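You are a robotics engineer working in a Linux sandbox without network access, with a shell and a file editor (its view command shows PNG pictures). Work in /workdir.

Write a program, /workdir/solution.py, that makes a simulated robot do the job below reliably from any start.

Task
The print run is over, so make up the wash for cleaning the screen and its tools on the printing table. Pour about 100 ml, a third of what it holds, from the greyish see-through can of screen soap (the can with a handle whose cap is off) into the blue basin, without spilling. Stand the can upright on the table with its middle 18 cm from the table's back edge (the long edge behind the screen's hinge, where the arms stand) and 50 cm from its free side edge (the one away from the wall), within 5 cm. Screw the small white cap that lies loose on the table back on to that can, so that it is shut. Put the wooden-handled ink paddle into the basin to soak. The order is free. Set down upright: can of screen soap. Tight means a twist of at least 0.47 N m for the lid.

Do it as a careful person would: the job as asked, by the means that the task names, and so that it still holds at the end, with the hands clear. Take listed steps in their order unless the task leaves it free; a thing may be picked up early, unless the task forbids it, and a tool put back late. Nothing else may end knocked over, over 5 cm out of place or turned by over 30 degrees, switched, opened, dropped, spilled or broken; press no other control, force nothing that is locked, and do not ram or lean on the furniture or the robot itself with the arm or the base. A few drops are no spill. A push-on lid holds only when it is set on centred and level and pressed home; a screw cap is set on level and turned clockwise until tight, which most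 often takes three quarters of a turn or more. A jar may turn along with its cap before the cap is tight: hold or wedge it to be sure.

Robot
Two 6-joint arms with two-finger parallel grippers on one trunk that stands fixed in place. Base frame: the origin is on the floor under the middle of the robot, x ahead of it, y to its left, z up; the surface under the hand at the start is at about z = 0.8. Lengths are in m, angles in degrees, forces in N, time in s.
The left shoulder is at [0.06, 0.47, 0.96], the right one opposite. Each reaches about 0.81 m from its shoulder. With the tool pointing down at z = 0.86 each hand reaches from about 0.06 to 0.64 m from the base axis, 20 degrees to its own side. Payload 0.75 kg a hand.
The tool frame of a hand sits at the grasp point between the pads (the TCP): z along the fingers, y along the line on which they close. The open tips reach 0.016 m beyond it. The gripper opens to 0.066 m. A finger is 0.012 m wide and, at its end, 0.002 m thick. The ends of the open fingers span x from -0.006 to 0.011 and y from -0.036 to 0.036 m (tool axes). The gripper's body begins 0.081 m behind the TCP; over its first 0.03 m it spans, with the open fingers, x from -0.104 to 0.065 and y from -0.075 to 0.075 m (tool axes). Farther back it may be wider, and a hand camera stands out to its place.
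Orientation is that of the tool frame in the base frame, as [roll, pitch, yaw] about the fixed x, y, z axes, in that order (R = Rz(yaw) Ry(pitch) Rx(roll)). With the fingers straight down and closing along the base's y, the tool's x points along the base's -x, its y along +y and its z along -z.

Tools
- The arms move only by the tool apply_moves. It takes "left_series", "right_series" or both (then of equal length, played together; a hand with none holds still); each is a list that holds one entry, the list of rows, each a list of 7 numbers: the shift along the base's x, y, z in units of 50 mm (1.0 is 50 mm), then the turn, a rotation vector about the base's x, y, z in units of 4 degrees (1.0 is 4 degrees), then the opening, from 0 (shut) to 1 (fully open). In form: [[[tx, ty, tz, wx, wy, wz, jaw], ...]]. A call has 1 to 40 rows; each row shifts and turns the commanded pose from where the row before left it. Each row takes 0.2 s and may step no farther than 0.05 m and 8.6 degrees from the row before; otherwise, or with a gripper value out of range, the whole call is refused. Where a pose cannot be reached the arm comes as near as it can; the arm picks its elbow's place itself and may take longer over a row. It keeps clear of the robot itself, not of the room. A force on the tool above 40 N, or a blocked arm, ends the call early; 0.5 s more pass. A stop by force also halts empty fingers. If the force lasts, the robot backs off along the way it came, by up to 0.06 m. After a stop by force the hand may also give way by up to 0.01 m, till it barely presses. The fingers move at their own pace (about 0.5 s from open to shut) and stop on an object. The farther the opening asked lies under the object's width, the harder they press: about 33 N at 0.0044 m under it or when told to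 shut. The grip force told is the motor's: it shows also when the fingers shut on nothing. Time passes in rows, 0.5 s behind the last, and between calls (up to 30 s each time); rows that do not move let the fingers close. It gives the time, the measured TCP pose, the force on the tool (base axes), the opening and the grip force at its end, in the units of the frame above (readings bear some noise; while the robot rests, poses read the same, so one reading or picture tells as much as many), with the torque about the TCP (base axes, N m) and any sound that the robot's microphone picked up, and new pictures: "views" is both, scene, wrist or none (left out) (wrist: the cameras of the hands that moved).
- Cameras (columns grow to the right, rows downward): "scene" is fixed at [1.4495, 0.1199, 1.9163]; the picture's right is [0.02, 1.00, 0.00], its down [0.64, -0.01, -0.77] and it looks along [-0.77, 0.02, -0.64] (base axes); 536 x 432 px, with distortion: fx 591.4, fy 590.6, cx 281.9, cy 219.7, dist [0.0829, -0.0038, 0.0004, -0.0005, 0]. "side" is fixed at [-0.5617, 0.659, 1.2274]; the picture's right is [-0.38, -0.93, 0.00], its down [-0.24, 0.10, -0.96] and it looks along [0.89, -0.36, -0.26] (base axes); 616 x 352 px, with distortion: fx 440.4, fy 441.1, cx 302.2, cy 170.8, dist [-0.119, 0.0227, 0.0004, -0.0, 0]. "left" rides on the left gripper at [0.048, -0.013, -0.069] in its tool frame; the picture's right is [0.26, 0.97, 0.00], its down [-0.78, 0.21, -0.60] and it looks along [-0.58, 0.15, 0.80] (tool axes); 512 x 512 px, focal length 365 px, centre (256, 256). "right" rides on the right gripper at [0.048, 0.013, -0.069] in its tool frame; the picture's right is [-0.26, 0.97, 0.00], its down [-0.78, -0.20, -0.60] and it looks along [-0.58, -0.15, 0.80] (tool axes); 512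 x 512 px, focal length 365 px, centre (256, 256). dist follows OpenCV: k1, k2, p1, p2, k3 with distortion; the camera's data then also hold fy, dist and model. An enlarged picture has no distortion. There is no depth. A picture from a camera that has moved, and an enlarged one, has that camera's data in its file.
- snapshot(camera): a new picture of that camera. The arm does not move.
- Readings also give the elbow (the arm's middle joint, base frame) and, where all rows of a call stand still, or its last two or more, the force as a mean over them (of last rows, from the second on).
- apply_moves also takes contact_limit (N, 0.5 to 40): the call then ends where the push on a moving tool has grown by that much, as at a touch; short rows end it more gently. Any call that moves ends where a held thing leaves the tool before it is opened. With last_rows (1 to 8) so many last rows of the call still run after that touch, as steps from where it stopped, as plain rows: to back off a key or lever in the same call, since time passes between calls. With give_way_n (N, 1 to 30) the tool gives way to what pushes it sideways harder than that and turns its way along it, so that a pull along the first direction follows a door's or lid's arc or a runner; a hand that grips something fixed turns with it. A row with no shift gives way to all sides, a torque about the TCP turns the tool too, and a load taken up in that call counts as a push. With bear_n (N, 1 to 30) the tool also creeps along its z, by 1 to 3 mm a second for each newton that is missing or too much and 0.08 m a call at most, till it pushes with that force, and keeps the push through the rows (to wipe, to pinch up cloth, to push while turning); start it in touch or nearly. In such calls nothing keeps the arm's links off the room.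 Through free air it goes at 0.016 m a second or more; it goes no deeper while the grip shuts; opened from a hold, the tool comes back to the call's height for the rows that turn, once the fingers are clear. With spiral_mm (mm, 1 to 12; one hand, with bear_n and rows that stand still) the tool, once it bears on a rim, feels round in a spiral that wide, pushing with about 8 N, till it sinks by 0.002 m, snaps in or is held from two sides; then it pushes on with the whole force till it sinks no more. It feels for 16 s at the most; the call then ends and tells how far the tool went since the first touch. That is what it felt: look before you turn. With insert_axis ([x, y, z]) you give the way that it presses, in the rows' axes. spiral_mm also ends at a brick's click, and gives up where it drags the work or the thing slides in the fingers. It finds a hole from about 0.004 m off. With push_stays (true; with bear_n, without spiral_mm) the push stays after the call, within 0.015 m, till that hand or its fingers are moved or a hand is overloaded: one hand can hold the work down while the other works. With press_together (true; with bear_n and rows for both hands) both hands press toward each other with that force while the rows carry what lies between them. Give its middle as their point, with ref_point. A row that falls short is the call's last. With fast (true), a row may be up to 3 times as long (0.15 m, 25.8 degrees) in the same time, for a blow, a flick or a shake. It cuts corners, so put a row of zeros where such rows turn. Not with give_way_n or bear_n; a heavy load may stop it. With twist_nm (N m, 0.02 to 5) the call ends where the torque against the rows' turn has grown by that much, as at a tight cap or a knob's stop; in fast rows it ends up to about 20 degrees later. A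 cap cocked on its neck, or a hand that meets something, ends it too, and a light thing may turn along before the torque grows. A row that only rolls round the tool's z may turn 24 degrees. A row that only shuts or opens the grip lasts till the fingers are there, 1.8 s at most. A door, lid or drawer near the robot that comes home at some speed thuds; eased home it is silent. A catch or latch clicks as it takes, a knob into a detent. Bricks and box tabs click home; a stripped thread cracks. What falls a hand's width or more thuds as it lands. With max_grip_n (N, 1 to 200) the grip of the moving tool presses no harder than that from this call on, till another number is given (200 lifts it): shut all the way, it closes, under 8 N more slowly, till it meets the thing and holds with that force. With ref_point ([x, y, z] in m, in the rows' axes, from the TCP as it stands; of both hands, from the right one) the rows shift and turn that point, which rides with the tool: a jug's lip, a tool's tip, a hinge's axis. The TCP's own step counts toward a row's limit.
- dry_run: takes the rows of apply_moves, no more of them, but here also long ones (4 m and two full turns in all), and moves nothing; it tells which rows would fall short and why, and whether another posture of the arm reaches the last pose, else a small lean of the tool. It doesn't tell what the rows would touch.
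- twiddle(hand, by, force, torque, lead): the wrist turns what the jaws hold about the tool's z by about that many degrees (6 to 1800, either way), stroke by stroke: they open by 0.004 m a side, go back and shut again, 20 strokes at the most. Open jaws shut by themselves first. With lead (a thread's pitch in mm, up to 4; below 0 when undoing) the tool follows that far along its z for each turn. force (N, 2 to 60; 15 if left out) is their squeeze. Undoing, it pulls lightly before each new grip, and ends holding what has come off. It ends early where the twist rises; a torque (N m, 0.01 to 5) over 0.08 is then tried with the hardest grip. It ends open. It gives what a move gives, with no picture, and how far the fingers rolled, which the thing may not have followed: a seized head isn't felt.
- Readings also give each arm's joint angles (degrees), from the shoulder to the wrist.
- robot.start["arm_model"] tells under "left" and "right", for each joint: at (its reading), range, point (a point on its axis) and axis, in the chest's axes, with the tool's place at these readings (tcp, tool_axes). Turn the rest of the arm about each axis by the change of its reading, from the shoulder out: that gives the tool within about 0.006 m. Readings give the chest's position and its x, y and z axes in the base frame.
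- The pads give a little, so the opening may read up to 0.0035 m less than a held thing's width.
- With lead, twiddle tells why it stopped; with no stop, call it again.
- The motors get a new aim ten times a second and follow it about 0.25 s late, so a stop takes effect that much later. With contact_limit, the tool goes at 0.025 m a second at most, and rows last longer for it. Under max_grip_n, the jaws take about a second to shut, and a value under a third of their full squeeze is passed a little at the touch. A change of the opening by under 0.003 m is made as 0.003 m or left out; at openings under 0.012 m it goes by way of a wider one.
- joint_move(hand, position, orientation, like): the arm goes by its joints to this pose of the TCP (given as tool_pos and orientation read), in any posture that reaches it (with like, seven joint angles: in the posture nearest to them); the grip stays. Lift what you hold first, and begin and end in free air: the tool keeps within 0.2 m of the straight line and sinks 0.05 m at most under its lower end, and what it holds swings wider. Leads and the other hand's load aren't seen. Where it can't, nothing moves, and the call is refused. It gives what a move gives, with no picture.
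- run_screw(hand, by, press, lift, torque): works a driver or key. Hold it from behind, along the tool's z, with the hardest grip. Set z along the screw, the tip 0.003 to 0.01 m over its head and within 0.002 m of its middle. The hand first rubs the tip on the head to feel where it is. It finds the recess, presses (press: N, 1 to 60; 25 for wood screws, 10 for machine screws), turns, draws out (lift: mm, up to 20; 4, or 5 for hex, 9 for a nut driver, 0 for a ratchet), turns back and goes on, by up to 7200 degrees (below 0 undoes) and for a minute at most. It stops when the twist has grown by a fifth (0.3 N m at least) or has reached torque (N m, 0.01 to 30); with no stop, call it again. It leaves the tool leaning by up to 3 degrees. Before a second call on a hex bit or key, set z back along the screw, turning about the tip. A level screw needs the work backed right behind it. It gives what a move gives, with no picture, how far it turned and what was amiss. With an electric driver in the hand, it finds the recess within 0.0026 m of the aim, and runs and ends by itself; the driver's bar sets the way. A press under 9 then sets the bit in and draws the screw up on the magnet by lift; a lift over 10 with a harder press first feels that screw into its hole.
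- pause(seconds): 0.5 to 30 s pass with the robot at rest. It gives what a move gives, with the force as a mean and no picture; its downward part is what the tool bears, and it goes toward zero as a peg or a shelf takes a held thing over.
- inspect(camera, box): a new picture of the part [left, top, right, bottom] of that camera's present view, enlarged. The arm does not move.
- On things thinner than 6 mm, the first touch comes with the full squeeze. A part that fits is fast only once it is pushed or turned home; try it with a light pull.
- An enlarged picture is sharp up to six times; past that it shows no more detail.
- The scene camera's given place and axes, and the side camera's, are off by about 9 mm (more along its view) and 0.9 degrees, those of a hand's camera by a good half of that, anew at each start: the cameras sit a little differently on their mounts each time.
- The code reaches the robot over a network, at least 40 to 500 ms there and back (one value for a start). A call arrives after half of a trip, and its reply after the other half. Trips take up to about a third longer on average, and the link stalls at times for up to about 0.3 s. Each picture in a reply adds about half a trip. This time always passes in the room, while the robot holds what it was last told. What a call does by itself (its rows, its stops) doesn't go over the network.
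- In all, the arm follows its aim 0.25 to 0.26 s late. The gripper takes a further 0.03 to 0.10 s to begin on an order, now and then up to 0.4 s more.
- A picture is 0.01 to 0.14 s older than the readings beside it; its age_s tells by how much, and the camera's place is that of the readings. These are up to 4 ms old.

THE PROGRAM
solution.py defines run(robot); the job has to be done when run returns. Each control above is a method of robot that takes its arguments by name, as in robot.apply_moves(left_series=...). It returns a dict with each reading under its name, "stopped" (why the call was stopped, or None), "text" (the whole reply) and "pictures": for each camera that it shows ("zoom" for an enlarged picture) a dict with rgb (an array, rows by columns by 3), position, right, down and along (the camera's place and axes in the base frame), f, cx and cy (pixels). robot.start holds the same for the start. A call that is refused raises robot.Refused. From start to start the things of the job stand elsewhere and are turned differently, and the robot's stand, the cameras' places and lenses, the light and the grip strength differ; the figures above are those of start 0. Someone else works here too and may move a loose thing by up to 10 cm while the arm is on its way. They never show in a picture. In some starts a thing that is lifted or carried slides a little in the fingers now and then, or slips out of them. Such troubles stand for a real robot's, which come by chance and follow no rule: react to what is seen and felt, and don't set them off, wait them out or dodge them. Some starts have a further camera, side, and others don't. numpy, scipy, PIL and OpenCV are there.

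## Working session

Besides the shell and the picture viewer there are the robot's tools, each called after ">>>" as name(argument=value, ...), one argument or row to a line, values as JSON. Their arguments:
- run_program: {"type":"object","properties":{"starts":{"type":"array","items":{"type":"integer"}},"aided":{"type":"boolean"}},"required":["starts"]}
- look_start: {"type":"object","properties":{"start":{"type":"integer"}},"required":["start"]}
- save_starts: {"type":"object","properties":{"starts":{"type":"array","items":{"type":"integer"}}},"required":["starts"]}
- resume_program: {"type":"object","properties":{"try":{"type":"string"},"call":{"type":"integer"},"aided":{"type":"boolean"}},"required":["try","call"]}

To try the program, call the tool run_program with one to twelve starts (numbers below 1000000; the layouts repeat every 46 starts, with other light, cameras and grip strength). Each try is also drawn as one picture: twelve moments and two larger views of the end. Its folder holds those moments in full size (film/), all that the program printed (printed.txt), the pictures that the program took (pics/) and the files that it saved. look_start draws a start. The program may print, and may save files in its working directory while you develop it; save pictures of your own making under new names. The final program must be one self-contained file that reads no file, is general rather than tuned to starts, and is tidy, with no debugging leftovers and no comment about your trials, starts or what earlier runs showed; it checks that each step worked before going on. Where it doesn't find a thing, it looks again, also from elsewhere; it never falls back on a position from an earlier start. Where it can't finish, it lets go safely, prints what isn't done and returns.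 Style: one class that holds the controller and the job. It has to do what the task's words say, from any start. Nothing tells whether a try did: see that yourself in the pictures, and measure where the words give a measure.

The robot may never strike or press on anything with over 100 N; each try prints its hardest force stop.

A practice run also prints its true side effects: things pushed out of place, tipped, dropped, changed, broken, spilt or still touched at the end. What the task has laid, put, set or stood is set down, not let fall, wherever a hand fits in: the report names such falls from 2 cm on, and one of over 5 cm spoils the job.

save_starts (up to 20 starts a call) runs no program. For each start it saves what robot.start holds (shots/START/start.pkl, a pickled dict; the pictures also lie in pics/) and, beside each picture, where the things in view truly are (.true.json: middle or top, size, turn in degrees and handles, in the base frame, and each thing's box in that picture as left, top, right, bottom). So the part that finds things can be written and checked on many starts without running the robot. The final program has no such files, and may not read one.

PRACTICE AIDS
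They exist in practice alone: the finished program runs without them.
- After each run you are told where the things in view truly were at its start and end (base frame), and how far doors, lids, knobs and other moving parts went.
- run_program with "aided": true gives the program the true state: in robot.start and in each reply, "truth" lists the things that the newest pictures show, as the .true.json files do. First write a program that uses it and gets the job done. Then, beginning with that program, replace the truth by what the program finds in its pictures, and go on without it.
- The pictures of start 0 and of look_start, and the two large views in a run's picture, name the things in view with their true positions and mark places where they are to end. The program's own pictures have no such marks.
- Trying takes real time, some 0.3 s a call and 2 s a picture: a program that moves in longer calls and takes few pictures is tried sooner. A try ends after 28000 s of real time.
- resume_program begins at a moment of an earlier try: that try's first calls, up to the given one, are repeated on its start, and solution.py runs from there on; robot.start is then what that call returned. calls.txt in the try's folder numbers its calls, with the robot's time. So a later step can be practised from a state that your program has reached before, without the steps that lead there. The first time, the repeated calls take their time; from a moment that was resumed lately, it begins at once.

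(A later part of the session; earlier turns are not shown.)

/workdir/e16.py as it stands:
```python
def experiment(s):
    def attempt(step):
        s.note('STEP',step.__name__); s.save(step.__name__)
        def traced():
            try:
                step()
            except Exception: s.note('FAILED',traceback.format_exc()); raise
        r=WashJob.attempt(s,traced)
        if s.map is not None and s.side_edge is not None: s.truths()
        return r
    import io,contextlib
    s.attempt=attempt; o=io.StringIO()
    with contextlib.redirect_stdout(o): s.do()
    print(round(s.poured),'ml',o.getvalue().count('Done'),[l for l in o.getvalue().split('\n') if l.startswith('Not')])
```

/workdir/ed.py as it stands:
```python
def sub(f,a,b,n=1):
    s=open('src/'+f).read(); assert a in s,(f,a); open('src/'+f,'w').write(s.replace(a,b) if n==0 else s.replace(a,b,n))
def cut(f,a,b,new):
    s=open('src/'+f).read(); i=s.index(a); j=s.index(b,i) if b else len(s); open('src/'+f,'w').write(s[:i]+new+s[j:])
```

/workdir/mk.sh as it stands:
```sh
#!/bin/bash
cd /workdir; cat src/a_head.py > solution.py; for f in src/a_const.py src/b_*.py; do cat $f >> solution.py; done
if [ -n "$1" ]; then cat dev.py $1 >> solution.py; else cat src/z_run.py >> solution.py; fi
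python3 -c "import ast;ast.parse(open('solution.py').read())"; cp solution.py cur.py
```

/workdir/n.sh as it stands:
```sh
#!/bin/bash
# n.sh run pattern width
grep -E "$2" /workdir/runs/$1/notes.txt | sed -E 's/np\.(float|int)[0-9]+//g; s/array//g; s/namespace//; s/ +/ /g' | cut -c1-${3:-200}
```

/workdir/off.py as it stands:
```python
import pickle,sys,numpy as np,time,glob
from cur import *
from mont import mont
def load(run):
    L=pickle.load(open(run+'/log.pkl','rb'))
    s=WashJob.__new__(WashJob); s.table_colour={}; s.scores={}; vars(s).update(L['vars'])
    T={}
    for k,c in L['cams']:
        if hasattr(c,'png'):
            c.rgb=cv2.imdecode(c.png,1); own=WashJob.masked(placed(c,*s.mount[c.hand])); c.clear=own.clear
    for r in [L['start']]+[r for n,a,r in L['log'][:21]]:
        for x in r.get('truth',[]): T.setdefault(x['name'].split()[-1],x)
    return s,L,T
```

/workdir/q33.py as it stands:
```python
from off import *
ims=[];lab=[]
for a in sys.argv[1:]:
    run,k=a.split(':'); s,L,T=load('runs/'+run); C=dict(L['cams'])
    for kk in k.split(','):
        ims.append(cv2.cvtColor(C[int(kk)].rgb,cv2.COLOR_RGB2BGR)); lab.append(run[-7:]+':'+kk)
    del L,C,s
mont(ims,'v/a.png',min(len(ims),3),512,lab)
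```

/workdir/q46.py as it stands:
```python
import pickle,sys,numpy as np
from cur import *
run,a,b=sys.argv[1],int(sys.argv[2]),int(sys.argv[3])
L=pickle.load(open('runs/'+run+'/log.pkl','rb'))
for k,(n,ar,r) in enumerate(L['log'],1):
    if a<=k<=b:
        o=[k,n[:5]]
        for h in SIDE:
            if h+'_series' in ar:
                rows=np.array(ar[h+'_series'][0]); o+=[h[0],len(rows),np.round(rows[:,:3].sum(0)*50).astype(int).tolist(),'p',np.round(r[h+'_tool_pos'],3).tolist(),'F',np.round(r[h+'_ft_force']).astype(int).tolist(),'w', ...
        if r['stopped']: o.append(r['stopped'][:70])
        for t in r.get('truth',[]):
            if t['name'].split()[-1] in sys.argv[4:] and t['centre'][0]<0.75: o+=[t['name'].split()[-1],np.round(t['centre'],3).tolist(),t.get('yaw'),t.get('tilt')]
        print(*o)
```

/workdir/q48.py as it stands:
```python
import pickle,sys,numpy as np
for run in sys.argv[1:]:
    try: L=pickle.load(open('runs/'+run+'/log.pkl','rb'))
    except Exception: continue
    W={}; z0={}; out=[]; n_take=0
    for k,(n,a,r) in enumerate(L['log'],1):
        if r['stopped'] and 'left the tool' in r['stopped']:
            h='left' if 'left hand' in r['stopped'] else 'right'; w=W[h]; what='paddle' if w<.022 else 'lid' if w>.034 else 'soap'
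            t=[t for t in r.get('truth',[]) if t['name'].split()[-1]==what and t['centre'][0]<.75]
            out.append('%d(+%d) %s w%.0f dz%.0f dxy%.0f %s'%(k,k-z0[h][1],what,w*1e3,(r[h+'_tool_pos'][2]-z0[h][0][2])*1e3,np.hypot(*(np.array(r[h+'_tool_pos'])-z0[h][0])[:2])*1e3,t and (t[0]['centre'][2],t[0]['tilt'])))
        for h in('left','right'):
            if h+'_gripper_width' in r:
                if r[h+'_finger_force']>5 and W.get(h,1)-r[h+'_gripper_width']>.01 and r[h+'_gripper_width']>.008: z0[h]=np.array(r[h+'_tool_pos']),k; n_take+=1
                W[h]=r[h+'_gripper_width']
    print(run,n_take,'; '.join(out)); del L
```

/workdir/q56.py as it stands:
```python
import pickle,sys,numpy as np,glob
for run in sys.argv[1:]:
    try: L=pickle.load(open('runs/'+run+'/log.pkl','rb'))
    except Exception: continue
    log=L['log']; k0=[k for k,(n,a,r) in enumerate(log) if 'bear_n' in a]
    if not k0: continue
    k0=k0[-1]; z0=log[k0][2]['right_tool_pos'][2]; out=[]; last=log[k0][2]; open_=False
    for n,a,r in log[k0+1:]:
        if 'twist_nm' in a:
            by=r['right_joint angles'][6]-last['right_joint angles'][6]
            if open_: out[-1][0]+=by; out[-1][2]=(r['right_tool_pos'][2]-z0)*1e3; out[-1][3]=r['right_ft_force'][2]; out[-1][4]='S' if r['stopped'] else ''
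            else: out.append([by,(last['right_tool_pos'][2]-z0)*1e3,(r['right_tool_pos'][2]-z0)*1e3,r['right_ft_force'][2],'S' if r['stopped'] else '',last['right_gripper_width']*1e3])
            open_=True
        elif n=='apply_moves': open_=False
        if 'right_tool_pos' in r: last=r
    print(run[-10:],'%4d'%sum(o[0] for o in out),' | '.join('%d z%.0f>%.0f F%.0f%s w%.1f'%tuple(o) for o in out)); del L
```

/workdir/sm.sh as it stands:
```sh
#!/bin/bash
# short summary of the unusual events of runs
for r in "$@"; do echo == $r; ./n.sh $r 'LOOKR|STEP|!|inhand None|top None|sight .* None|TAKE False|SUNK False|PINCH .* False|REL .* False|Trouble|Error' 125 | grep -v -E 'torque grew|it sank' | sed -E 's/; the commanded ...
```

```bash
cd /workdir && r=runs/040_start481516; awk -F'[][ ]' '($2>=75 && $2<=122) || ($2>=166 && $2<=183)' $r/notes.txt | grep -v 'look .* [0-9][0-9][0-9] ' | cut -c1-200; python3 q46.py 040_start481516 76 92 lid soap | cut -c1-230;  python3 q46.py 040_start481516 168 182 lid soap | cut -c1-230
```

```text
[75 486] PINCH cap True right p [ 0.3889 -0.334   0.8184] lag [-1.6  0.5  5.9] [-0.6  1.3  0.3] F [-4.1, -2.3, 4.1] T [0.09, -0.35, -0.04] w 0.0356 30.9 q [ 23  16 120   0  42  19]
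[78 493] inhand [0.0027 0.0002 0.0033] [ 0.0034 -0.      0.0031] 0.7877
[78 493] top [ 0.3514 -0.12    0.965 ] 0.58 yaw 82 9 83.0
[90 523]   ! apply_moves None ['the right tool went since the first touch: [0.0024, -0.0106, -0.0001]']
[91 523] REL seated False lid-axis [  3.5  -8.6 171. ] tilt 2 can yaw 84.0 0 [ 0.3545 -0.1184  0.8   ] rel -73.0
[91 523]  right p [ 0.3551 -0.1309  0.9804] lag [0. 0. 0.] [0. 0. 0.] F [12.1, 11.9, 9.8] T [0.36, 0.02, -0.01] w 0.0356 31.1 q [ 50  17  82  -1  76 138]
[91 523]  left p [ 0.3558 -0.0702  0.9348] lag [-0.8  3.7 -9.5] [1.9 0.5 0.3] F [-1.3, 0.6, 0.4] T [0.05, -0.01, 0.18] w 0.0162 31.2 q [ -49   37   90 -102   45  -49]
[91 523] CHECKPOINT seated 91
[97 534] letgo right p [ 0.3894 -0.3337  0.8197] lag [-11.1  -4.6   1.1] [-0.3  0.9  0.2] F [-10.3, -5.3, 4.3] T [-0.06, 0.43, 0.0] w 0.036 30.7 q [ 23  15 120   1  42  20]
[102 544] LOOKROUND
[108 555] look left 1083 [-2.6  3.1  0.2] [-0.4  2.5  4. ]
[121 574] look right 1039 [-4.7 -2.7 -1.9] [-0.1  2.  -3.2]
[121 574] basin [0.399 0.397 0.8  ] 0.8682 [0.4, 0.402, 0.856]
[121 574] can None 1.2674
[121 574] sight cap namespace(place=array([ 0.3855, -0.3305,  0.8   ]), yaw=0) 0.8961 1
[121 574] ERR basin [-1 -5] can None at [ 0.3545 -0.1184  0.8   ] 84.0 tilt 0 pad None cap [-2  1]
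[121 574] LOOKROUND
[166 644] PINCH cap True right p [ 0.3879 -0.33    0.8186] lag [-5.6 -1.6  2. ] [-0.2  0.1  0.2] F [2.6, 1.1, 7.3] T [0.04, 0.51, -0.02] w 0.0363 31.0 q [ 24  16 119   0  42  20]
[170 653] inhand [ 0.0028 -0.0004  0.0046] [ 0.0041 -0.0002  0.0034] 0.8078
[170 653] top [ 0.3553 -0.1204  0.9635] 0.6 yaw 80 9 83.0
[181 672]   ! apply_moves stopped in row 14 (right hand): it sank and bears again, or is held from two sides; the commanded pose is now the measured one ['the right tool went since the first touch: [-
[182 672] REL seated True lid-axis [  0.   -0.6 162. ] tilt 0 can yaw 82.0 0 [ 0.357  -0.1194  0.8   ] rel -71.0
[182 672]  right p [ 0.3545 -0.1235  0.9715] lag [0. 0. 0.] [0. 0. 0.] F [-0.7, -1.4, -0.9] T [0.17, 0.08, 0.04] w 0.0363 30.5 q [ 51  18  82  -1  76 138]
[182 672]  left p [ 0.3599 -0.0716  0.936 ] lag [-1.8  3.4 -5.7] [1.6 0.1 0.3] F [-4.1, 2.6, 0.1] T [0.12, -0.1, 0.31] w 0.0162 31.0 q [-48  38  87 -99  48 -51]
[182 672] CHECKPOINT seated 182
76 apply r 16 [0, 0, 219] p [0.393, -0.331, 1.023] F [1, 0, -9] w 0.0356 q [23, 0, 97, 0, 82, 19] soap [0.354, -0.105, 0.881] 83.0 0 lid [0.39, -0.334, 1.012] 103.0 2
77 apply r 14 [-42, 186, -4] p [0.351, -0.147, 1.03] F [-10, -13, -5] w 0.0356 q [48, 14, 78, 0, 87, 134] soap [0.354, -0.105, 0.881] 83.0 0 lid [0.352, -0.152, 1.018] 13.0 1
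78 snaps soap [0.354, -0.105, 0.881] 83.0 0 lid [0.352, -0.152, 1.018] 13.0 1
79 apply r 5 [2, 32, -37] p [0.352, -0.114, 0.995] F [-8, -11, -2] w 0.0356 q [51, 19, 77, -1, 81, 138] soap [0.354, -0.105, 0.881] 83.0 0 lid [0.354, -0.119, 0.983] 12.0 0
80 apply r 2 [1, -1, -2] p [0.353, -0.113, 0.995] F [2, 4, 6] w 0.0356 q [51, 19, 77, -1, 81, 138] soap [0.354, -0.105, 0.881] 83.0 0 lid [0.355, -0.117, 0.982] 12.0 0
81 apply r 2 [0, -2, -1] p [0.352, -0.116, 0.989] F [6, 7, 6] w 0.0356 q [51, 19, 78, -2, 80, 138] soap [0.354, -0.105, 0.881] 83.0 0 lid [0.354, -0.12, 0.977] 12.0 0
82 apply r 2 [0, 0, 3] p [0.352, -0.116, 0.989] F [-7, -7, -5] w 0.0356 q [51, 19, 78, -2, 80, 138] soap [0.354, -0.105, 0.881] 83.0 0 lid [0.355, -0.12, 0.977] 12.0 1
83 apply r 2 [0, 0, 3] p [0.354, -0.116, 0.989] F [-4, -5, -2] w 0.0356 q [51, 19, 78, -2, 80, 138] soap [0.354, -0.105, 0.881] 83.0 0 lid [0.355, -0.121, 0.977] 12.0 1
84 snaps soap [0.354, -0.105, 0.881] 83.0 0 lid [0.355, -0.121, 0.977] 12.0 1
85 apply r 2 [-1, 1, 0] p [0.353, -0.116, 0.989] F [-4, -6, -4] w 0.0356 q [51, 19, 78, -2, 80, 138] soap [0.354, -0.105, 0.881] 83.0 0 lid [0.355, -0.121, 0.977] 12.0 1
86 apply r 2 [-1, 1, 0] p [0.352, -0.114, 0.99] F [-7, -8, -6] w 0.0356 q [51, 19, 78, -1, 80, 138] soap [0.354, -0.105, 0.881] 83.0 0 lid [0.354, -0.119, 0.978] 12.0 0
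87 snaps soap [0.354, -0.105, 0.881] 83.0 0 lid [0.354, -0.119, 0.978] 12.0 0
88 apply r 14 [0, 0, 0] p [0.354, -0.112, 0.984] F [6, 10, 18] w 0.0356 q [51, 18, 80, -1, 77, 138] soap [0.354, -0.105, 0.881] 83.0 0 lid [0.356, -0.117, 0.971] 12.0 2
89 snaps soap [0.354, -0.105, 0.881] 83.0 0 lid [0.356, -0.117, 0.971] 12.0 2
90 apply r 14 [0, 0, 0] p [0.356, -0.123, 0.984] F [12, 12, 10] w 0.0356 q [50, 17, 82, -1, 76, 138] soap [0.356, -0.104, 0.882] 84.0 0 lid [0.358, -0.127, 0.971] 11.0 2
91 snaps soap [0.356, -0.104, 0.882] 84.0 0 lid [0.358, -0.127, 0.971] 11.0 2
92 apply r 5 [0, 0, 50] p [0.351, -0.125, 1.02] F [-2, -4, -8] w 0.0356 q [50, 16, 76, -1, 85, 138] soap [0.356, -0.105, 0.882] 84.0 0 lid [0.352, -0.129, 1.008] 12.0 1
168 apply r 14 [-42, 179, -8] p [0.349, -0.15, 1.028] F [-11, -13, -7] w 0.0363 q [48, 13, 79, -1, 87, 134] soap [0.359, -0.105, 0.882] 83.0 0 lid [0.35, -0.154, 1.016] 12.0 2
169 apply r 2 [4, 3, 1] p [0.352, -0.146, 1.029] F [-11, -12, -6] w 0.0363 q [48, 14, 78, -1, 87, 134] soap [0.359, -0.105, 0.882] 83.0 0 lid [0.353, -0.15, 1.016] 12.0 2
170 snaps soap [0.359, -0.105, 0.882] 83.0 0 lid [0.353, -0.15, 1.016] 12.0 2
171 apply r 5 [5, 31, -34] p [0.357, -0.116, 0.995] F [-11, -13, -3] w 0.0363 q [51, 19, 77, -1, 82, 138] soap [0.359, -0.105, 0.882] 83.0 0 lid [0.359, -0.121, 0.982] 11.0 1
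172 snaps soap [0.359, -0.105, 0.882] 83.0 0 lid [0.359, -0.121, 0.982] 11.0 1
173 apply r 2 [0, 1, -3] p [0.359, -0.113, 0.994] F [3, 3, 6] w 0.0363 q [51, 19, 77, -1, 80, 138] soap [0.359, -0.105, 0.882] 83.0 0 lid [0.361, -0.118, 0.981] 11.0 0
174 apply r 2 [-2, -1, -3] p [0.357, -0.116, 0.987] F [6, 5, 6] w 0.0363 q [51, 19, 78, -1, 80, 138] soap [0.359, -0.105, 0.882] 83.0 0 lid [0.359, -0.12, 0.974] 11.0 0
175 apply r 2 [0, 0, 3] p [0.356, -0.115, 0.987] F [0, -1, 0] w 0.0363 q [51, 19, 78, -1, 80, 138] soap [0.359, -0.105, 0.882] 83.0 0 lid [0.358, -0.119, 0.974] 11.0 0
176 apply r 2 [1, 0, 3] p [0.356, -0.115, 0.988] F [-8, -8, -7] w 0.0363 q [51, 19, 78, -1, 80, 138] soap [0.359, -0.105, 0.882] 83.0 0 lid [0.358, -0.119, 0.975] 11.0 0
177 apply r 2 [0, 0, 2] p [0.357, -0.115, 0.988] F [1, 1, -2] w 0.0363 q [51, 19, 78, -1, 80, 138] soap [0.359, -0.105, 0.882] 83.0 0 lid [0.359, -0.12, 0.975] 11.0 0
178 snaps soap [0.359, -0.105, 0.882] 83.0 0 lid [0.359, -0.12, 0.975] 11.0 0
179 apply r 14 [0, 0, 0] p [0.357, -0.115, 0.984] F [4, 4, 9] w 0.0363 q [51, 19, 79, -1, 78, 138] soap [0.359, -0.105, 0.881] 83.0 0 lid [0.359, -0.119, 0.971] 11.0 1
180 snaps soap [0.359, -0.105, 0.881] 83.0 0 lid [0.359, -0.119, 0.971] 11.0 1
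181 apply r 14 [0, 0, 0] p [0.355, -0.115, 0.975] F [-1, -1, -1] w 0.0363 q [51, 18, 82, -1, 76, 138] stopped in row 14 (right hand): it sank and bears again, or is held fr soap [0.359, -0.105, 0.882] 82.0 0 lid [0.357, -0.12, 0.9
182 snaps soap [0.359, -0.105, 0.882] 82.0 0 lid [0.357, -0.12, 0.962] 11.0 0
```

```bash
cd /workdir && echo spiral; grep -l -E 'it sank|first touch' runs/03[1-5]_*/notes.txt | wc -l; ls -d runs/03[1-5]_* | wc -l; grep -c 'seated False' runs/03[1-5]_*/notes.txt | grep -v ':0'; echo can scores; grep -h -E '^\[[0-9]+ [0-9]+\] can ' runs/03[1-5]_*/notes.txt runs/040*/notes.txt | awk '{print $NF}' | sort -n | head -20 | tr '\n' ' '; echo; grep -E '^\[[0-9]+ [0-9]+\] can ' runs/035_start481516/notes.txt runs/040*/notes.txt | cut -c1-160; echo cap; grep -h -E 'sight cap .* 1$' runs/03[1-5]_*/notes.txt | grep -v None | awk '{print $(NF-1)}' | sort -n | head -8 | tr '\n' ' '; echo; echo paddle;  grep -h -E 'sight paddle' runs/03[1-5]_*/notes.txt | awk '{print $(NF-1) ":" $NF}' | sort -n | head -14 | tr '\n' ' '; echo; echo top; grep -h -E '\] top ' runs/03[1-5]_*/notes.txt | sed -E 's/.* ([0-9.-]+) yaw.*/\1/' | sort -n | head -20 | tr '\n' ' '; echo; echo inhand; grep -h inhand runs/03[1-5]_*/notes.txt | awk '{print $NF}' | sort -n | head -8 | tr '\n' ' '
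```

```text
spiral
24
60
can scores
1.2674 1.7873 1.9597 2.0412 2.0601 2.0995 2.2555 2.4118 2.5215 2.5588 2.563 2.8622 3.3922 3.5012 3.5642 3.567 3.852 3.9166 4.262 4.3017 
runs/035_start481516/notes.txt:[19 24] can namespace(place=array([0.4865, 0.0605, 0.8   ]), yaw=np.float64(-58.125)) 6.8004
runs/035_start481516/notes.txt:[309 549] can namespace(place=array([ 0.3535, -0.1167,  0.8   ]), yaw=np.float64(-172.5)) 2.4118
runs/035_start481516/notes.txt:[329 579] can namespace(place=array([ 0.3435, -0.1085,  0.8   ]), yaw=np.float64(-50.625)) 1.7873
runs/035_start481516/notes.txt:[349 609] can namespace(place=array([ 0.3535, -0.119 ,  0.8   ]), yaw=np.float64(90.0)) 2.0412
runs/040_start481516/notes.txt:[47 444] can namespace(place=array([ 0.3368, -0.1115,  0.8   ]), yaw=np.float64(-56.25)) 2.0601
runs/040_start481516/notes.txt:[121 574] can None 1.2674
runs/040_start481516/notes.txt:[139 603] can namespace(place=array([ 0.3533, -0.1212,  0.8   ]), yaw=np.float64(90.0)) 2.5215
cap
0.8411 0.8581 0.8709 0.871 0.8742 0.8783 0.8801 0.8921 
paddle
0.2806:2 0.3819:2 0.58:2 0.5816:2 0.6153:2 0.6199:2 0.6307:2 0.632:2 0.6331:2 0.645:2 0.6532:2 0.6547:2 0.6555:2 0.6616:2 
top
0.33 0.38 0.39 0.4 0.4 0.41 0.42 0.42 0.43 0.43 0.44 0.45 0.45 0.45 0.45 0.45 0.46 0.47 0.47 0.47 
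inhand
0.5758 0.7524 0.7577 0.7642 0.7677 0.769 0.7722 0.7786 
```

```bash
cd /workdir && grep -E 'inhand None|top None' runs/03[1-5]_*/notes.txt | cut -c1-140; grep -E '\] top .* 0\.(3[0-9]|4|4[0-3]) yaw' runs/03[1-5]_*/notes.txt | cut -c1-140; PYTHONPATH=. python3 -c "
from ed import *
sub('b_2sight.py','if score > 1.5 else None','if score > 1 else None')
"; ./mk.sh e16.py
```

```text
runs/031_start1003/notes.txt:[336 542] inhand None [ 0.0034 -0.0002  0.003 ] 0.5758
runs/032_start1015/notes.txt:[93 135] top None 0.33 yaw -4 9 {}
runs/032_start1013/notes.txt:[247 436] top [ 0.4187 -0.2163  0.9625] 0.42 yaw 136 9 {}
runs/032_start1015/notes.txt:[93 135] top None 0.33 yaw -4 9 {}
runs/032_start1018/notes.txt:[128 201] top [0.4537 0.1728 0.9639] 0.38 yaw -8 9 {}
runs/032_start1055/notes.txt:[221 364] top [ 0.56   -0.2671  0.9575] 0.4 yaw -16 9 {}
runs/033_start1022/notes.txt:[171 274] top [0.4724 0.0814 0.9673] 0.43 yaw -2 9 {}
runs/033_start1022/notes.txt:[212 343] top [ 0.345  -0.1231  0.9634] 0.4 yaw 81 9 {}
runs/033_start1025/notes.txt:[325 531] top [ 0.3596 -0.0917  0.9606] 0.43 yaw 307 9 {}
runs/034_start1040/notes.txt:[28 62] top [0.5219 0.1055 0.9672] 0.42 yaw 55 9 {}
runs/035_start481516/notes.txt:[355 623] top [ 0.3496 -0.1178  0.9691] 0.41 yaw 94 9 {}
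runs/035_start481516/notes.txt:[360 628] top [ 0.35   -0.1193  0.9683] 0.39 yaw 74 9 {}
```

```bash
cd /workdir && python3 q33.py 032_start1015:93 032_start1018:128 032_start1055:221 033_start1022:212 034_start1040:28 031_start1003:336 && python3 - <<'E'
import glob,re,numpy as np
for f in sorted(glob.glob('/workdir/runs/03[1-5]_*/notes.txt')):
    v=[float(m) for m in re.findall(r'\] top .* ([0-9.]+) yaw',open(f).read())]
    if len(v) and np.median(v)<0.66: print(f[14:-10],len(v),np.round(np.percentile(v,[0,10,50,90]),2))
E
```

```text
032_start1018 39 [0.38 0.53 0.65 0.86]
```

View /workdir/v/a.png

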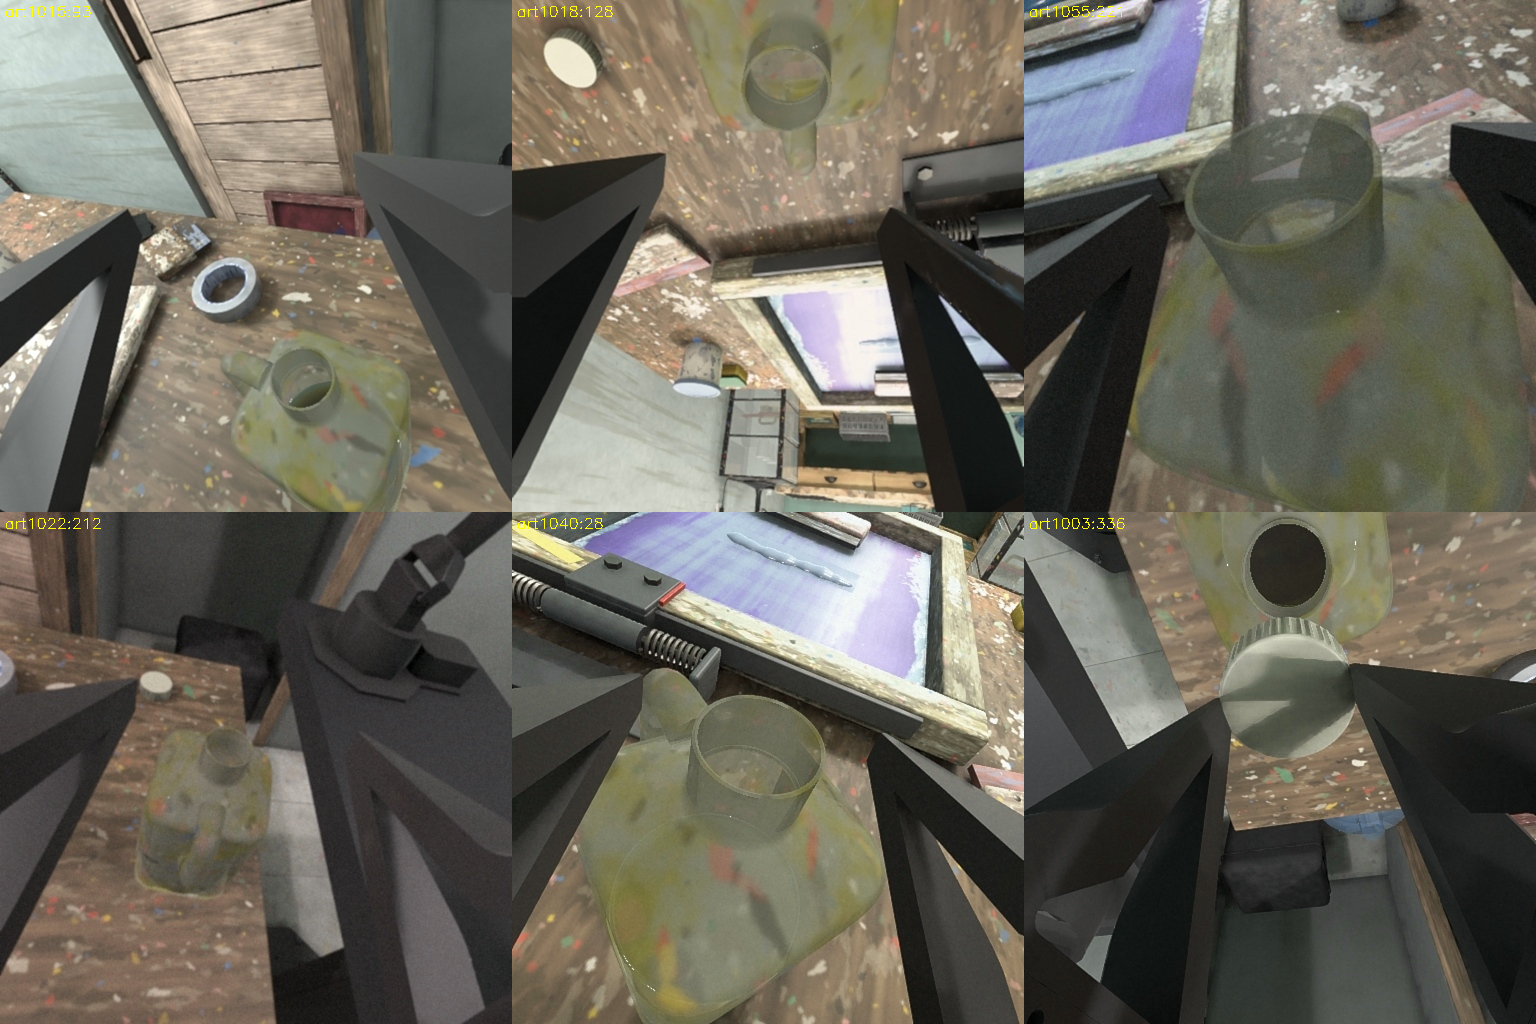

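>>> run_program(
  starts=[138046,144349,150652,156955,163258,169561,175864,182167,188470,194773,201076,207379],
)

```text
start 138046: the program ran to its end; ended at 545 s after 299 calls; force stops 0; side effects: none; picture: runs/041_start138046/film.png
truly, at the start (base frame, m): can of screen soap middle [0.466, 0.038, 0.881], turned 152.0 degrees; blue basin middle [0.418, 0.407, 0.856], turned -77.0 degrees; back strip of the printing table top [0.395, 0.18, 0.8], turned 90.0 degrees; ink paddle middle [0.322, 0.0, 0.806], turned -101.0 degrees; lid middle [0.42, -0.06, 0.808], turned 90.0 degrees
truly, at the end (base frame, m): can of screen soap middle [0.457, 0.095, 0.881], turned 96.0 degrees; blue basin middle [0.424, 0.395, 0.856], turned -75.0 degrees; back strip of the printing table top [0.395, 0.18, 0.8], turned 90.0 degrees; ink paddle middle [0.425, 0.395, 0.81], turned -75.0 degrees; lid middle [0.458, 0.08, 0.959], turned 68.0 degrees
99 ml 4 []

start 144349: the program ran to its end; ended at 731 s after 371 calls; force stops 0; side effects: none; picture: runs/041_start144349/film.png
truly, at the start (base frame, m): can of screen soap middle [0.483, 0.027, 0.881], turned -169.0 degrees; blue basin middle [0.43, 0.393, 0.856], turned -177.0 degrees; back strip of the printing table top [0.395, 0.13, 0.8], turned 90.0 degrees; ink paddle middle [0.32, -0.005, 0.806], turned -97.0 degrees; lid middle [0.42, -0.11, 0.808], turned 90.0 degrees
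truly, at the end (base frame, m): can of screen soap middle [0.44, 0.039, 0.881], turned 129.0 degrees; blue basin middle [0.431, 0.393, 0.856], turned -177.0 degrees; back strip of the printing table top [0.395, 0.13, 0.8], turned 90.0 degrees; ink paddle middle [0.431, 0.392, 0.81], turned 1.0 degrees; roll of grey tape middle [0.572, -0.35, 0.812], turned 90.0 degrees
101 ml 4 []

start 150652: the program ran to its end; ended at 639 s after 358 calls; force stops 0; side effects: none; picture: runs/041_start150652/film.png
truly, at the start (base frame, m): can of screen soap middle [0.532, 0.069, 0.881], turned -81.0 degrees; blue basin middle [0.463, 0.403, 0.856], turned 94.0 degrees; back strip of the printing table top [0.445, 0.13, 0.8], turned 90.0 degrees; ink paddle middle [0.352, -0.021, 0.806], turned 95.0 degrees
truly, at the end (base frame, m): can of screen soap middle [0.497, 0.044, 0.881], turned 100.0 degrees; blue basin middle [0.451, 0.409, 0.856], turned 94.0 degrees; back strip of the printing table top [0.445, 0.13, 0.8], turned 90.0 degrees; ink paddle middle [0.448, 0.412, 0.811], turned -134.0 degrees
98 ml 4 []

start 156955: the program ran to its end; ended at 638 s after 382 calls; force stops 0; side effects: none; picture: runs/041_start156955/film.png
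truly, at the start (base frame, m): can of screen soap middle [0.491, 0.124, 0.881], turned 111.0 degrees; blue basin middle [0.48, 0.36, 0.856], turned 90.0 degrees; back strip of the printing table top [0.445, 0.18, 0.8], turned 90.0 degrees; ink paddle middle [0.38, 0.05, 0.806], turned 90.0 degrees
truly, at the end (base frame, m): can of screen soap middle [0.487, 0.069, 0.881], turned 53.0 degrees; blue basin middle [0.481, 0.361, 0.856], turned 90.0 degrees; back strip of the printing table top [0.445, 0.18, 0.8], turned 90.0 degrees; ink paddle middle [0.482, 0.361, 0.81], turned 63.0 degrees
96 ml 4 []

start 163258: the program ran to its end; ended at 650 s after 346 calls; force stops 0; side effects: none; picture: runs/041_start163258/film.png
truly, at the start (base frame, m): can of screen soap middle [0.462, 0.01, 0.881], turned 67.0 degrees; blue basin middle [0.407, 0.398, 0.856], turned 80.0 degrees; back strip of the printing table top [0.395, 0.13, 0.8], turned 90.0 degrees; ink paddle middle [0.32, 0.06, 0.806], turned -106.0 degrees; lid middle [0.42, -0.11, 0.808], turned 90.0 degrees
truly, at the end (base frame, m): can of screen soap middle [0.458, 0.039, 0.881], turned 82.0 degrees; blue basin middle [0.408, 0.388, 0.856], turned 79.0 degrees; back strip of the printing table top [0.395, 0.13, 0.8], turned 90.0 degrees; ink paddle middle [0.407, 0.387, 0.81], turned -74.0 degrees; roll of grey tape middle [0.572, -0.35, 0.812], turned 90.0 degrees
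97 ml 4 []

start 169561: the program ran to its end; ended at 764 s after 422 calls; force stops 0; side effects: none; picture: runs/041_start169561/film.png
truly, at the start (base frame, m): can of screen soap middle [0.575, -0.046, 0.881], turned 16.0 degrees; blue basin middle [0.458, 0.308, 0.856], turned 104.0 degrees; back strip of the printing table top [0.445, 0.13, 0.8], turned 90.0 degrees; ink paddle middle [0.347, -0.084, 0.806], turned -99.0 degrees; lid middle [0.47, -0.11, 0.808], turned 90.0 degrees
truly, at the end (base frame, m): can of screen soap middle [0.496, 0.041, 0.881], turned 106.0 degrees; blue basin middle [0.458, 0.308, 0.856], turned 104.0 degrees; back strip of the printing table top [0.445, 0.13, 0.8], turned 90.0 degrees; ink paddle middle [0.459, 0.309, 0.811], turned -2.0 degrees
98 ml 4 []

start 175864: the program ran to its end; ended at 607 s after 329 calls; force stops 0; side effects: none; picture: runs/041_start175864/film.png
truly, at the start (base frame, m): can of screen soap middle [0.501, 0.188, 0.881], turned 68.0 degrees; blue basin middle [0.447, 0.463, 0.856], turned 85.0 degrees; back strip of the printing table top [0.445, 0.23, 0.8], turned 90.0 degrees; ink paddle middle [0.345, -0.042, 0.806], turned 92.0 degrees
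truly, at the end (base frame, m): can of screen soap middle [0.505, 0.15, 0.881], turned 54.0 degrees; blue basin middle [0.447, 0.462, 0.856], turned 85.0 degrees; back strip of the printing table top [0.445, 0.23, 0.8], turned 90.0 degrees; ink paddle middle [0.445, 0.461, 0.812], turned 105.0 degrees; lid middle [0.497, 0.138, 0.959], turned 122.0 degrees
101 ml 4 []

start 182167: the program ran to its end; ended at 492 s after 269 calls; force stops 0; side effects: none; picture: runs/041_start182167/film.png
truly, at the start (base frame, m): can of screen soap middle [0.485, 0.089, 0.881], turned -91.0 degrees; blue basin middle [0.41, 0.428, 0.856], turned 18.0 degrees; back strip of the printing table top [0.395, 0.18, 0.8], turned 90.0 degrees; ink paddle middle [0.312, -0.014, 0.806], turned 84.0 degrees
truly, at the end (base frame, m): can of screen soap middle [0.459, 0.076, 0.881], turned 83.0 degrees; blue basin middle [0.41, 0.427, 0.856], turned 18.0 degrees; back strip of the printing table top [0.395, 0.18, 0.8], turned 90.0 degrees; ink paddle middle [0.409, 0.428, 0.812], turned -105.0 degrees
103 ml 4 []

start 188470: the program ran to its end; ended at 585 s after 292 calls; force stops 0; side effects: none; picture: runs/041_start188470/film.png
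truly, at the start (base frame, m): can of screen soap middle [0.48, 0.116, 0.881], turned -149.0 degrees; blue basin middle [0.411, 0.394, 0.856], turned -15.0 degrees; back strip of the printing table top [0.395, 0.18, 0.8], turned 90.0 degrees; ink paddle middle [0.33, 0.05, 0.806], turned 90.0 degrees
truly, at the end (base frame, m): can of screen soap middle [0.457, 0.094, 0.881], turned 93.0 degrees; blue basin middle [0.412, 0.394, 0.856], turned -15.0 degrees; ink paddle middle [0.411, 0.391, 0.811], turned 0.0 degrees; lid middle [0.458, 0.08, 0.959], turned 148.0 degrees
105 ml 4 []

start 194773: the program ran to its end; ended at 953 s after 567 calls; force stops 0; side effects: none; picture: runs/041_start194773/film.png
truly, at the start (base frame, m): can of screen soap middle [0.501, 0.009, 0.881], turned -85.0 degrees; blue basin middle [0.429, 0.285, 0.856], turned 179.0 degrees; back strip of the printing table top [0.445, 0.13, 0.8], turned 90.0 degrees; ink paddle middle [0.4, -0.034, 0.806], turned 98.0 degrees; lid middle [0.47, -0.11, 0.808], turned 90.0 degrees
truly, at the end (base frame, m): can of screen soap middle [0.498, 0.04, 0.881], turned 103.0 degrees; blue basin middle [0.442, 0.318, 0.856], turned -173.0 degrees; back strip of the printing table top [0.445, 0.13, 0.8], turned 90.0 degrees; ink paddle middle [0.438, 0.329, 0.812], turned -163.0 degrees
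96 ml 4 []

start 201076: the program ran to its end; ended at 674 s after 333 calls; force stops 0; side effects: none; picture: runs/041_start201076/film.png
truly, at the start (base frame, m): can of screen soap middle [0.443, 0.037, 0.881], turned 15.0 degrees; blue basin middle [0.419, 0.441, 0.856], turned 84.0 degrees; back strip of the printing table top [0.395, 0.18, 0.8], turned 90.0 degrees; ink paddle middle [0.293, 0.117, 0.806], turned 95.0 degrees
truly, at the end (base frame, m): can of screen soap middle [0.47, 0.088, 0.881], turned 58.0 degrees; blue basin middle [0.414, 0.432, 0.856], turned 84.0 degrees; back strip of the printing table top [0.395, 0.18, 0.8], turned 90.0 degrees; ink paddle middle [0.414, 0.432, 0.81], turned 59.0 degrees
102 ml 4 []

start 207379: the program ran to its end; ended at 608 s after 351 calls; force stops 0; side effects: none; picture: runs/041_start207379/film.png
truly, at the start (base frame, m): can of screen soap middle [0.509, -0.048, 0.881], turned -90.0 degrees; blue basin middle [0.423, 0.42, 0.856], turned 84.0 degrees; back strip of the printing table top [0.395, 0.18, 0.8], turned 90.0 degrees; ink paddle middle [0.318, 0.071, 0.806], turned 106.0 degrees; lid middle [0.42, -0.06, 0.808], turned 90.0 degrees
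truly, at the end (base frame, m): can of screen soap middle [0.457, 0.095, 0.881], turned 78.0 degrees; blue basin middle [0.421, 0.418, 0.856], turned 84.0 degrees; back strip of the printing table top [0.395, 0.18, 0.8], turned 90.0 degrees; ink paddle middle [0.425, 0.414, 0.811], turned -137.0 degrees; lid middle [0.454, 0.08, 0.959], turned 64.0 degrees
100 ml 4 []
```

```bash
cd /workdir && cat > post.sh <<'E'
#!/bin/bash
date; R=$(cd runs; ls -d $1_*)
./sm.sh $R | sed -E 's/[0-9]+ STEP [a-z_]+;//g; s/stopped in row [0-9]+ //g; s/: the held thing left the tool/slip/g' | tr '\n' ' ' | sed 's/== /\n/g' | awk 'NF>1'; echo
python3 q48.py $R | awk 'NF>2'; python3 q56.py $R
for r in $R; do echo -n "$(grep -h '\] twist' runs/$r/notes.txt | sed 's/.*twist//' | tr '\n' ' ');"; done
E
chmod +x post.sh; ./post.sh 041
```

```text
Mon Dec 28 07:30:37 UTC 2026
041_start144349 33 (left hand)slip;36 LOOKROUND;263 top None 0.37;266 LOOKROUND;337 None ["right hand out of reach: row 1 (row 1: the arm can't take th; 
041_start169561 183 sight paddle None 0.371 2;183 LOOKROUND; 
041_start194773 289 (left hand)slip;293 LOOKROUND;329 (left hand)slip;333 LOOKROUND;369 (left hand)slip;373 LOOKROUND;429 (right hand)slip;432 LOOKROUND; 
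041_start201076 24 top None 0.36;25 TAKE False left p [0.4317 0.038 1.0765];25 LOOKROUND;48 top None 0.34;49 TAKE False left p [0.4324 0.0399 1.0761];49 LOOKROUND; 
041_start207379 308 (right hand)slip;311 LOOKROUND; 

041_start144349 12 33(+2) paddle w21 dz23 dxy1 []
041_start194773 19 289(+2) soap w29 dz58 dxy2 []; 329(+1) soap w28 dz35 dxy2 []; 369(+2) soap w29 dz59 dxy2 []; 429(+1) soap w32 dz33 dxy2 []
041_start207379 12 308(+1) lid w34 dz45 dxy1 []
tart138046  218 218 z0>-1 F2S w36.2
tart144349  173 173 z0>-1 F4S w36.3
tart150652  206 206 z0>-2 F1S w36.2
tart156955  219 219 z0>-1 F0S w35.8
tart163258  233 233 z0>-2 F1S w35.9
tart169561  203 203 z0>-1 F-0S w36.4
tart175864  228 228 z0>-2 F6S w36.0
tart182167  232 232 z0>-3 F-0S w36.5
tart188470  230 230 z0>-2 F1S w35.8
tart194773  213 213 z0>-2 F1S w36.3
tart201076  231 231 z0>-3 F6S w36.5
tart207379  227 227 z0>-2 F-1S w35.6
 0.7943 ; 0.8597 ; 0.8134 ; 0.8441 ; 0.9134 ; 0.7749 ; 0.8021 ; 0.8065 ; 0.871 ; 0.8697 ; 0.8008 ; 0.8992 ;
```

```bash
cd /workdir && grep -E 'basin|STEP|SUNK|MOVE|PINCH|TAKE' runs/041_start194773/notes.txt | cut -c1-170 | head -70; python3 q33.py 041_start201076:21,24,48 041_start144349:263
```

```text
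[0 0] STEP survey
[19 24] basin [0.428 0.283 0.8  ] 0.8911 {}
[22 38] STEP pour
[22 38] MOVE ('left', np.int64(330), np.int64(3), array([0.478, 0.054, 0.8  ]), np.int64(15))
[30 57] TAKE True left p [0.4996 0.0231 0.9579] lag [-0.7  2.5  0.7] [1.5 0.5 0.7] F [-3.2, 5.1, 3.8] T [-0.04, 0.02, -0.02] w 0.03 33.5 q [-51  33  71  24  39 152]
[42 73] MOVE ('left', np.int64(300), np.int64(3), array([0.478, 0.054, 0.8  ]), np.int64(0))
[54 95] TAKE True left p [0.473  0.0605 0.9583] lag [-1.6  3.7 -3.3] [1.9 0.5 0.4] F [-8.9, 9.8, -0.4] T [-0.26, -0.41, 0.22] w 0.0293 33.1 q [ -42   24   86  -18   33 -1
[66 110] MOVE ('left', np.int64(345), np.int64(5), array([ 0.538, -0.046,  0.8  ]), np.int64(-15))
[79 135] TAKE True left p [0.4791 0.0564 0.9493] lag [-3.2  2.5 -2.3] [1.2 1.2 0.6] F [-4.1, 5.6, 4.2] T [-0.01, 0.26, -0.08] w 0.0296 32.6 q [-59  30 100 112  44  53]
[91 152] MOVE None
[103 177] TAKE True left p [ 0.5373 -0.051   0.9508] lag [ -1.9   3.8 -13.3] [2.1 0.9 1.1] F [-3.2, 4.0, -0.7] T [-0.32, -0.14, -0.22] w 0.0293 32.6 q [ -44   44   73 -12
[111 192] basin [0.428 0.277 0.8  ] 0.7559 {}
[153 251] STEP soak_paddle
[153 251] MOVE ('left', np.int64(330), np.int64(5), array([0.558, 0.054, 0.8  ]), np.int64(30))
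[164 275] TAKE True left p [ 0.5429 -0.0524  0.9536] lag [-3.5  2.9 -7.9] [1.4 1.2 0.7] F [-6.2, 7.9, 3.3] T [-0.07, 0.15, 0.09] w 0.0293 33.1 q [-55  46  68 109  24  69]
[176 292] MOVE ('left', np.int64(0), np.int64(5), array([0.558, 0.074, 0.8  ]), np.int64(0))
[190 308] TAKE True left p [0.5571 0.0609 0.9499] lag [ -3.3   3.  -15.5] [2.1 1.9 1. ] F [-3.7, 5.5, 0.0] T [0.13, -0.09, 0.0] w 0.0293 33.1 q [-55  42  75  95  51  71]
[202 324] MOVE ('left', np.int64(0), np.int64(5), array([0.558, 0.074, 0.8  ]), np.int64(0))
[212 337] TAKE True left p [0.5554 0.0767 0.9501] lag [-3.2  3.3 -9.4] [1.3 1.7 0.8] F [-6.4, 7.7, 2.0] T [-0.01, -0.02, 0.09] w 0.0293 32.4 q [-54  40  80  96  50  68]
[224 353] MOVE None
[237 372] PINCH paddle True left p [ 0.4015 -0.0475  0.8211] lag [-3.4  7.3 -6. ] [ 0.3  1.4 -0.4] F [-11.6, 17.1, 1.7] T [-0.27, -0.26, 0.1] w 0.0187 33.1 q [-53  47  68
[242 386] basin [0.428 0.277 0.8  ] 0.7266 {}
[257 410] SUNK True
[257 410] STEP cap_can
[257 410] MOVE None
[267 424] PINCH cap True right p [ 0.4682 -0.1108  0.8192] lag [-2.2 -3.3  6.1] [-1.2 -0.8  0.2] F [6.8, 6.0, 9.4] T [-0.15, 0.51, -0.06] w 0.0367 33.5 q [ 43  47  62  -4
[277 440] MOVE ('left', np.int64(0), np.int64(5), array([ 0.398, -0.166,  0.8  ]), np.int64(-45))
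[287 459] TAKE True left p [0.5557 0.0785 0.9501] lag [-4.4  2.9 -2.8] [0.4 1.  0.8] F [-4.9, 5.3, 5.0] T [-0.17, 0.16, -0.08] w 0.0293 32.6 q [-54  40  80  97  50  68]
[311 497] basin [0.44  0.316 0.8  ] 0.8291 {}
[314 506] MOVE ('left', np.int64(0), np.int64(5), array([ 0.398, -0.166,  0.8  ]), np.int64(-45))
[328 533] TAKE True left p [0.5567 0.092  0.9508] lag [-1.3  1.9 -3.7] [ 0.5  0.2 -0. ] F [-3.3, 4.7, 0.4] T [0.11, -0.09, 0.01] w 0.0285 32.6 q [-53  38  84 100  50  65]
[351 570] basin [0.44  0.316 0.8  ] 0.8349 {}
[354 579] MOVE ('left', np.int64(0), np.int64(5), array([ 0.398, -0.166,  0.8  ]), np.int64(-45))
[367 604] TAKE True left p [0.5553 0.1003 0.9498] lag [-1.2  1.6  4. ] [-0.1 -0.3  0.2] F [-5.7, 7.2, 2.4] T [-0.01, -0.23, 0.04] w 0.0293 32.8 q [-52  37  86 100  49  64
[391 643] basin [0.44  0.316 0.8  ] 0.8643 {}
[394 651] MOVE ('left', np.int64(0), np.int64(5), array([ 0.398, -0.166,  0.8  ]), np.int64(-45))
[406 676] TAKE True left p [0.5523 0.1019 0.9495] lag [-3.  -0.1  6.5] [-0.2 -0.6 -0.2] F [-5.7, 4.3, 2.8] T [0.14, -0.25, 0.26] w 0.0289 32.6 q [-52  36  87 101  50  64]
[418 694] MOVE ('right', np.int64(120), np.int64(1), array([ 0.398, -0.186,  0.8  ]), np.int64(-165))
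[428 716] TAKE True right p [ 0.3954 -0.1732  0.9583] lag [ 3.  -2.4 -0.2] [-1.4  0.9  0.7] F [0.5, 0.1, 7.4] T [-0.1, 0.08, 0.0] w 0.0324 32.8 q [ 34  19  86  16  75 -89
[450 750] basin [0.44  0.316 0.8  ] 0.8233 {}
[452 754] MOVE ('right', np.int64(285), np.int64(0), array([ 0.3851, -0.1793,  0.8   ]), np.int64(-150))
[466 772] TAKE True right p [ 0.3856 -0.1779  0.9576] lag [-0.6 -1.7  0.9] [-0.5 -0.2  0.5] F [-5.2, -5.9, 0.2] T [0.23, -0.12, 0.03] w 0.0328 32.7 q [ 43  18  85  -4  78
[476 790] MOVE None
[476 790] MOVE None
[496 822] PINCH cap True right p [ 0.44   -0.3793  0.8181] lag [0.9 1.2 7.3] [-1.1 -0.1  0.4] F [-1.7, 0.8, 5.9] T [0.06, -0.2, 0.0] w 0.0359 33.1 q [ 14  22 109  -4  50 
[540 906] STEP stand_can
[540 906] MOVE ('right', np.int64(75), np.int64(5), array([0.498, 0.034, 0.8  ]), np.int64(0))
[555 930] TAKE True right p [ 0.3803 -0.1819  0.9549] lag [-1.1 -0.5 -6.4] [-2.2  0.8 -0.3] F [0.4, 2.2, -1.5] T [-0.08, 0.09, -0.21] w 0.0343 32.6 q [ 21  10 133 106  59
[566 947] MOVE NoneTraceback (most recent call last):
  File "/workdir/q33.py", line 6, in <module>
    ims.append(cv2.cvtColor(C[int(kk)].rgb,cv2.COLOR_RGB2BGR)); lab.append(run[-7:]+':'+kk)
                            ~^^^^^^^^^
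KeyError: 21
```

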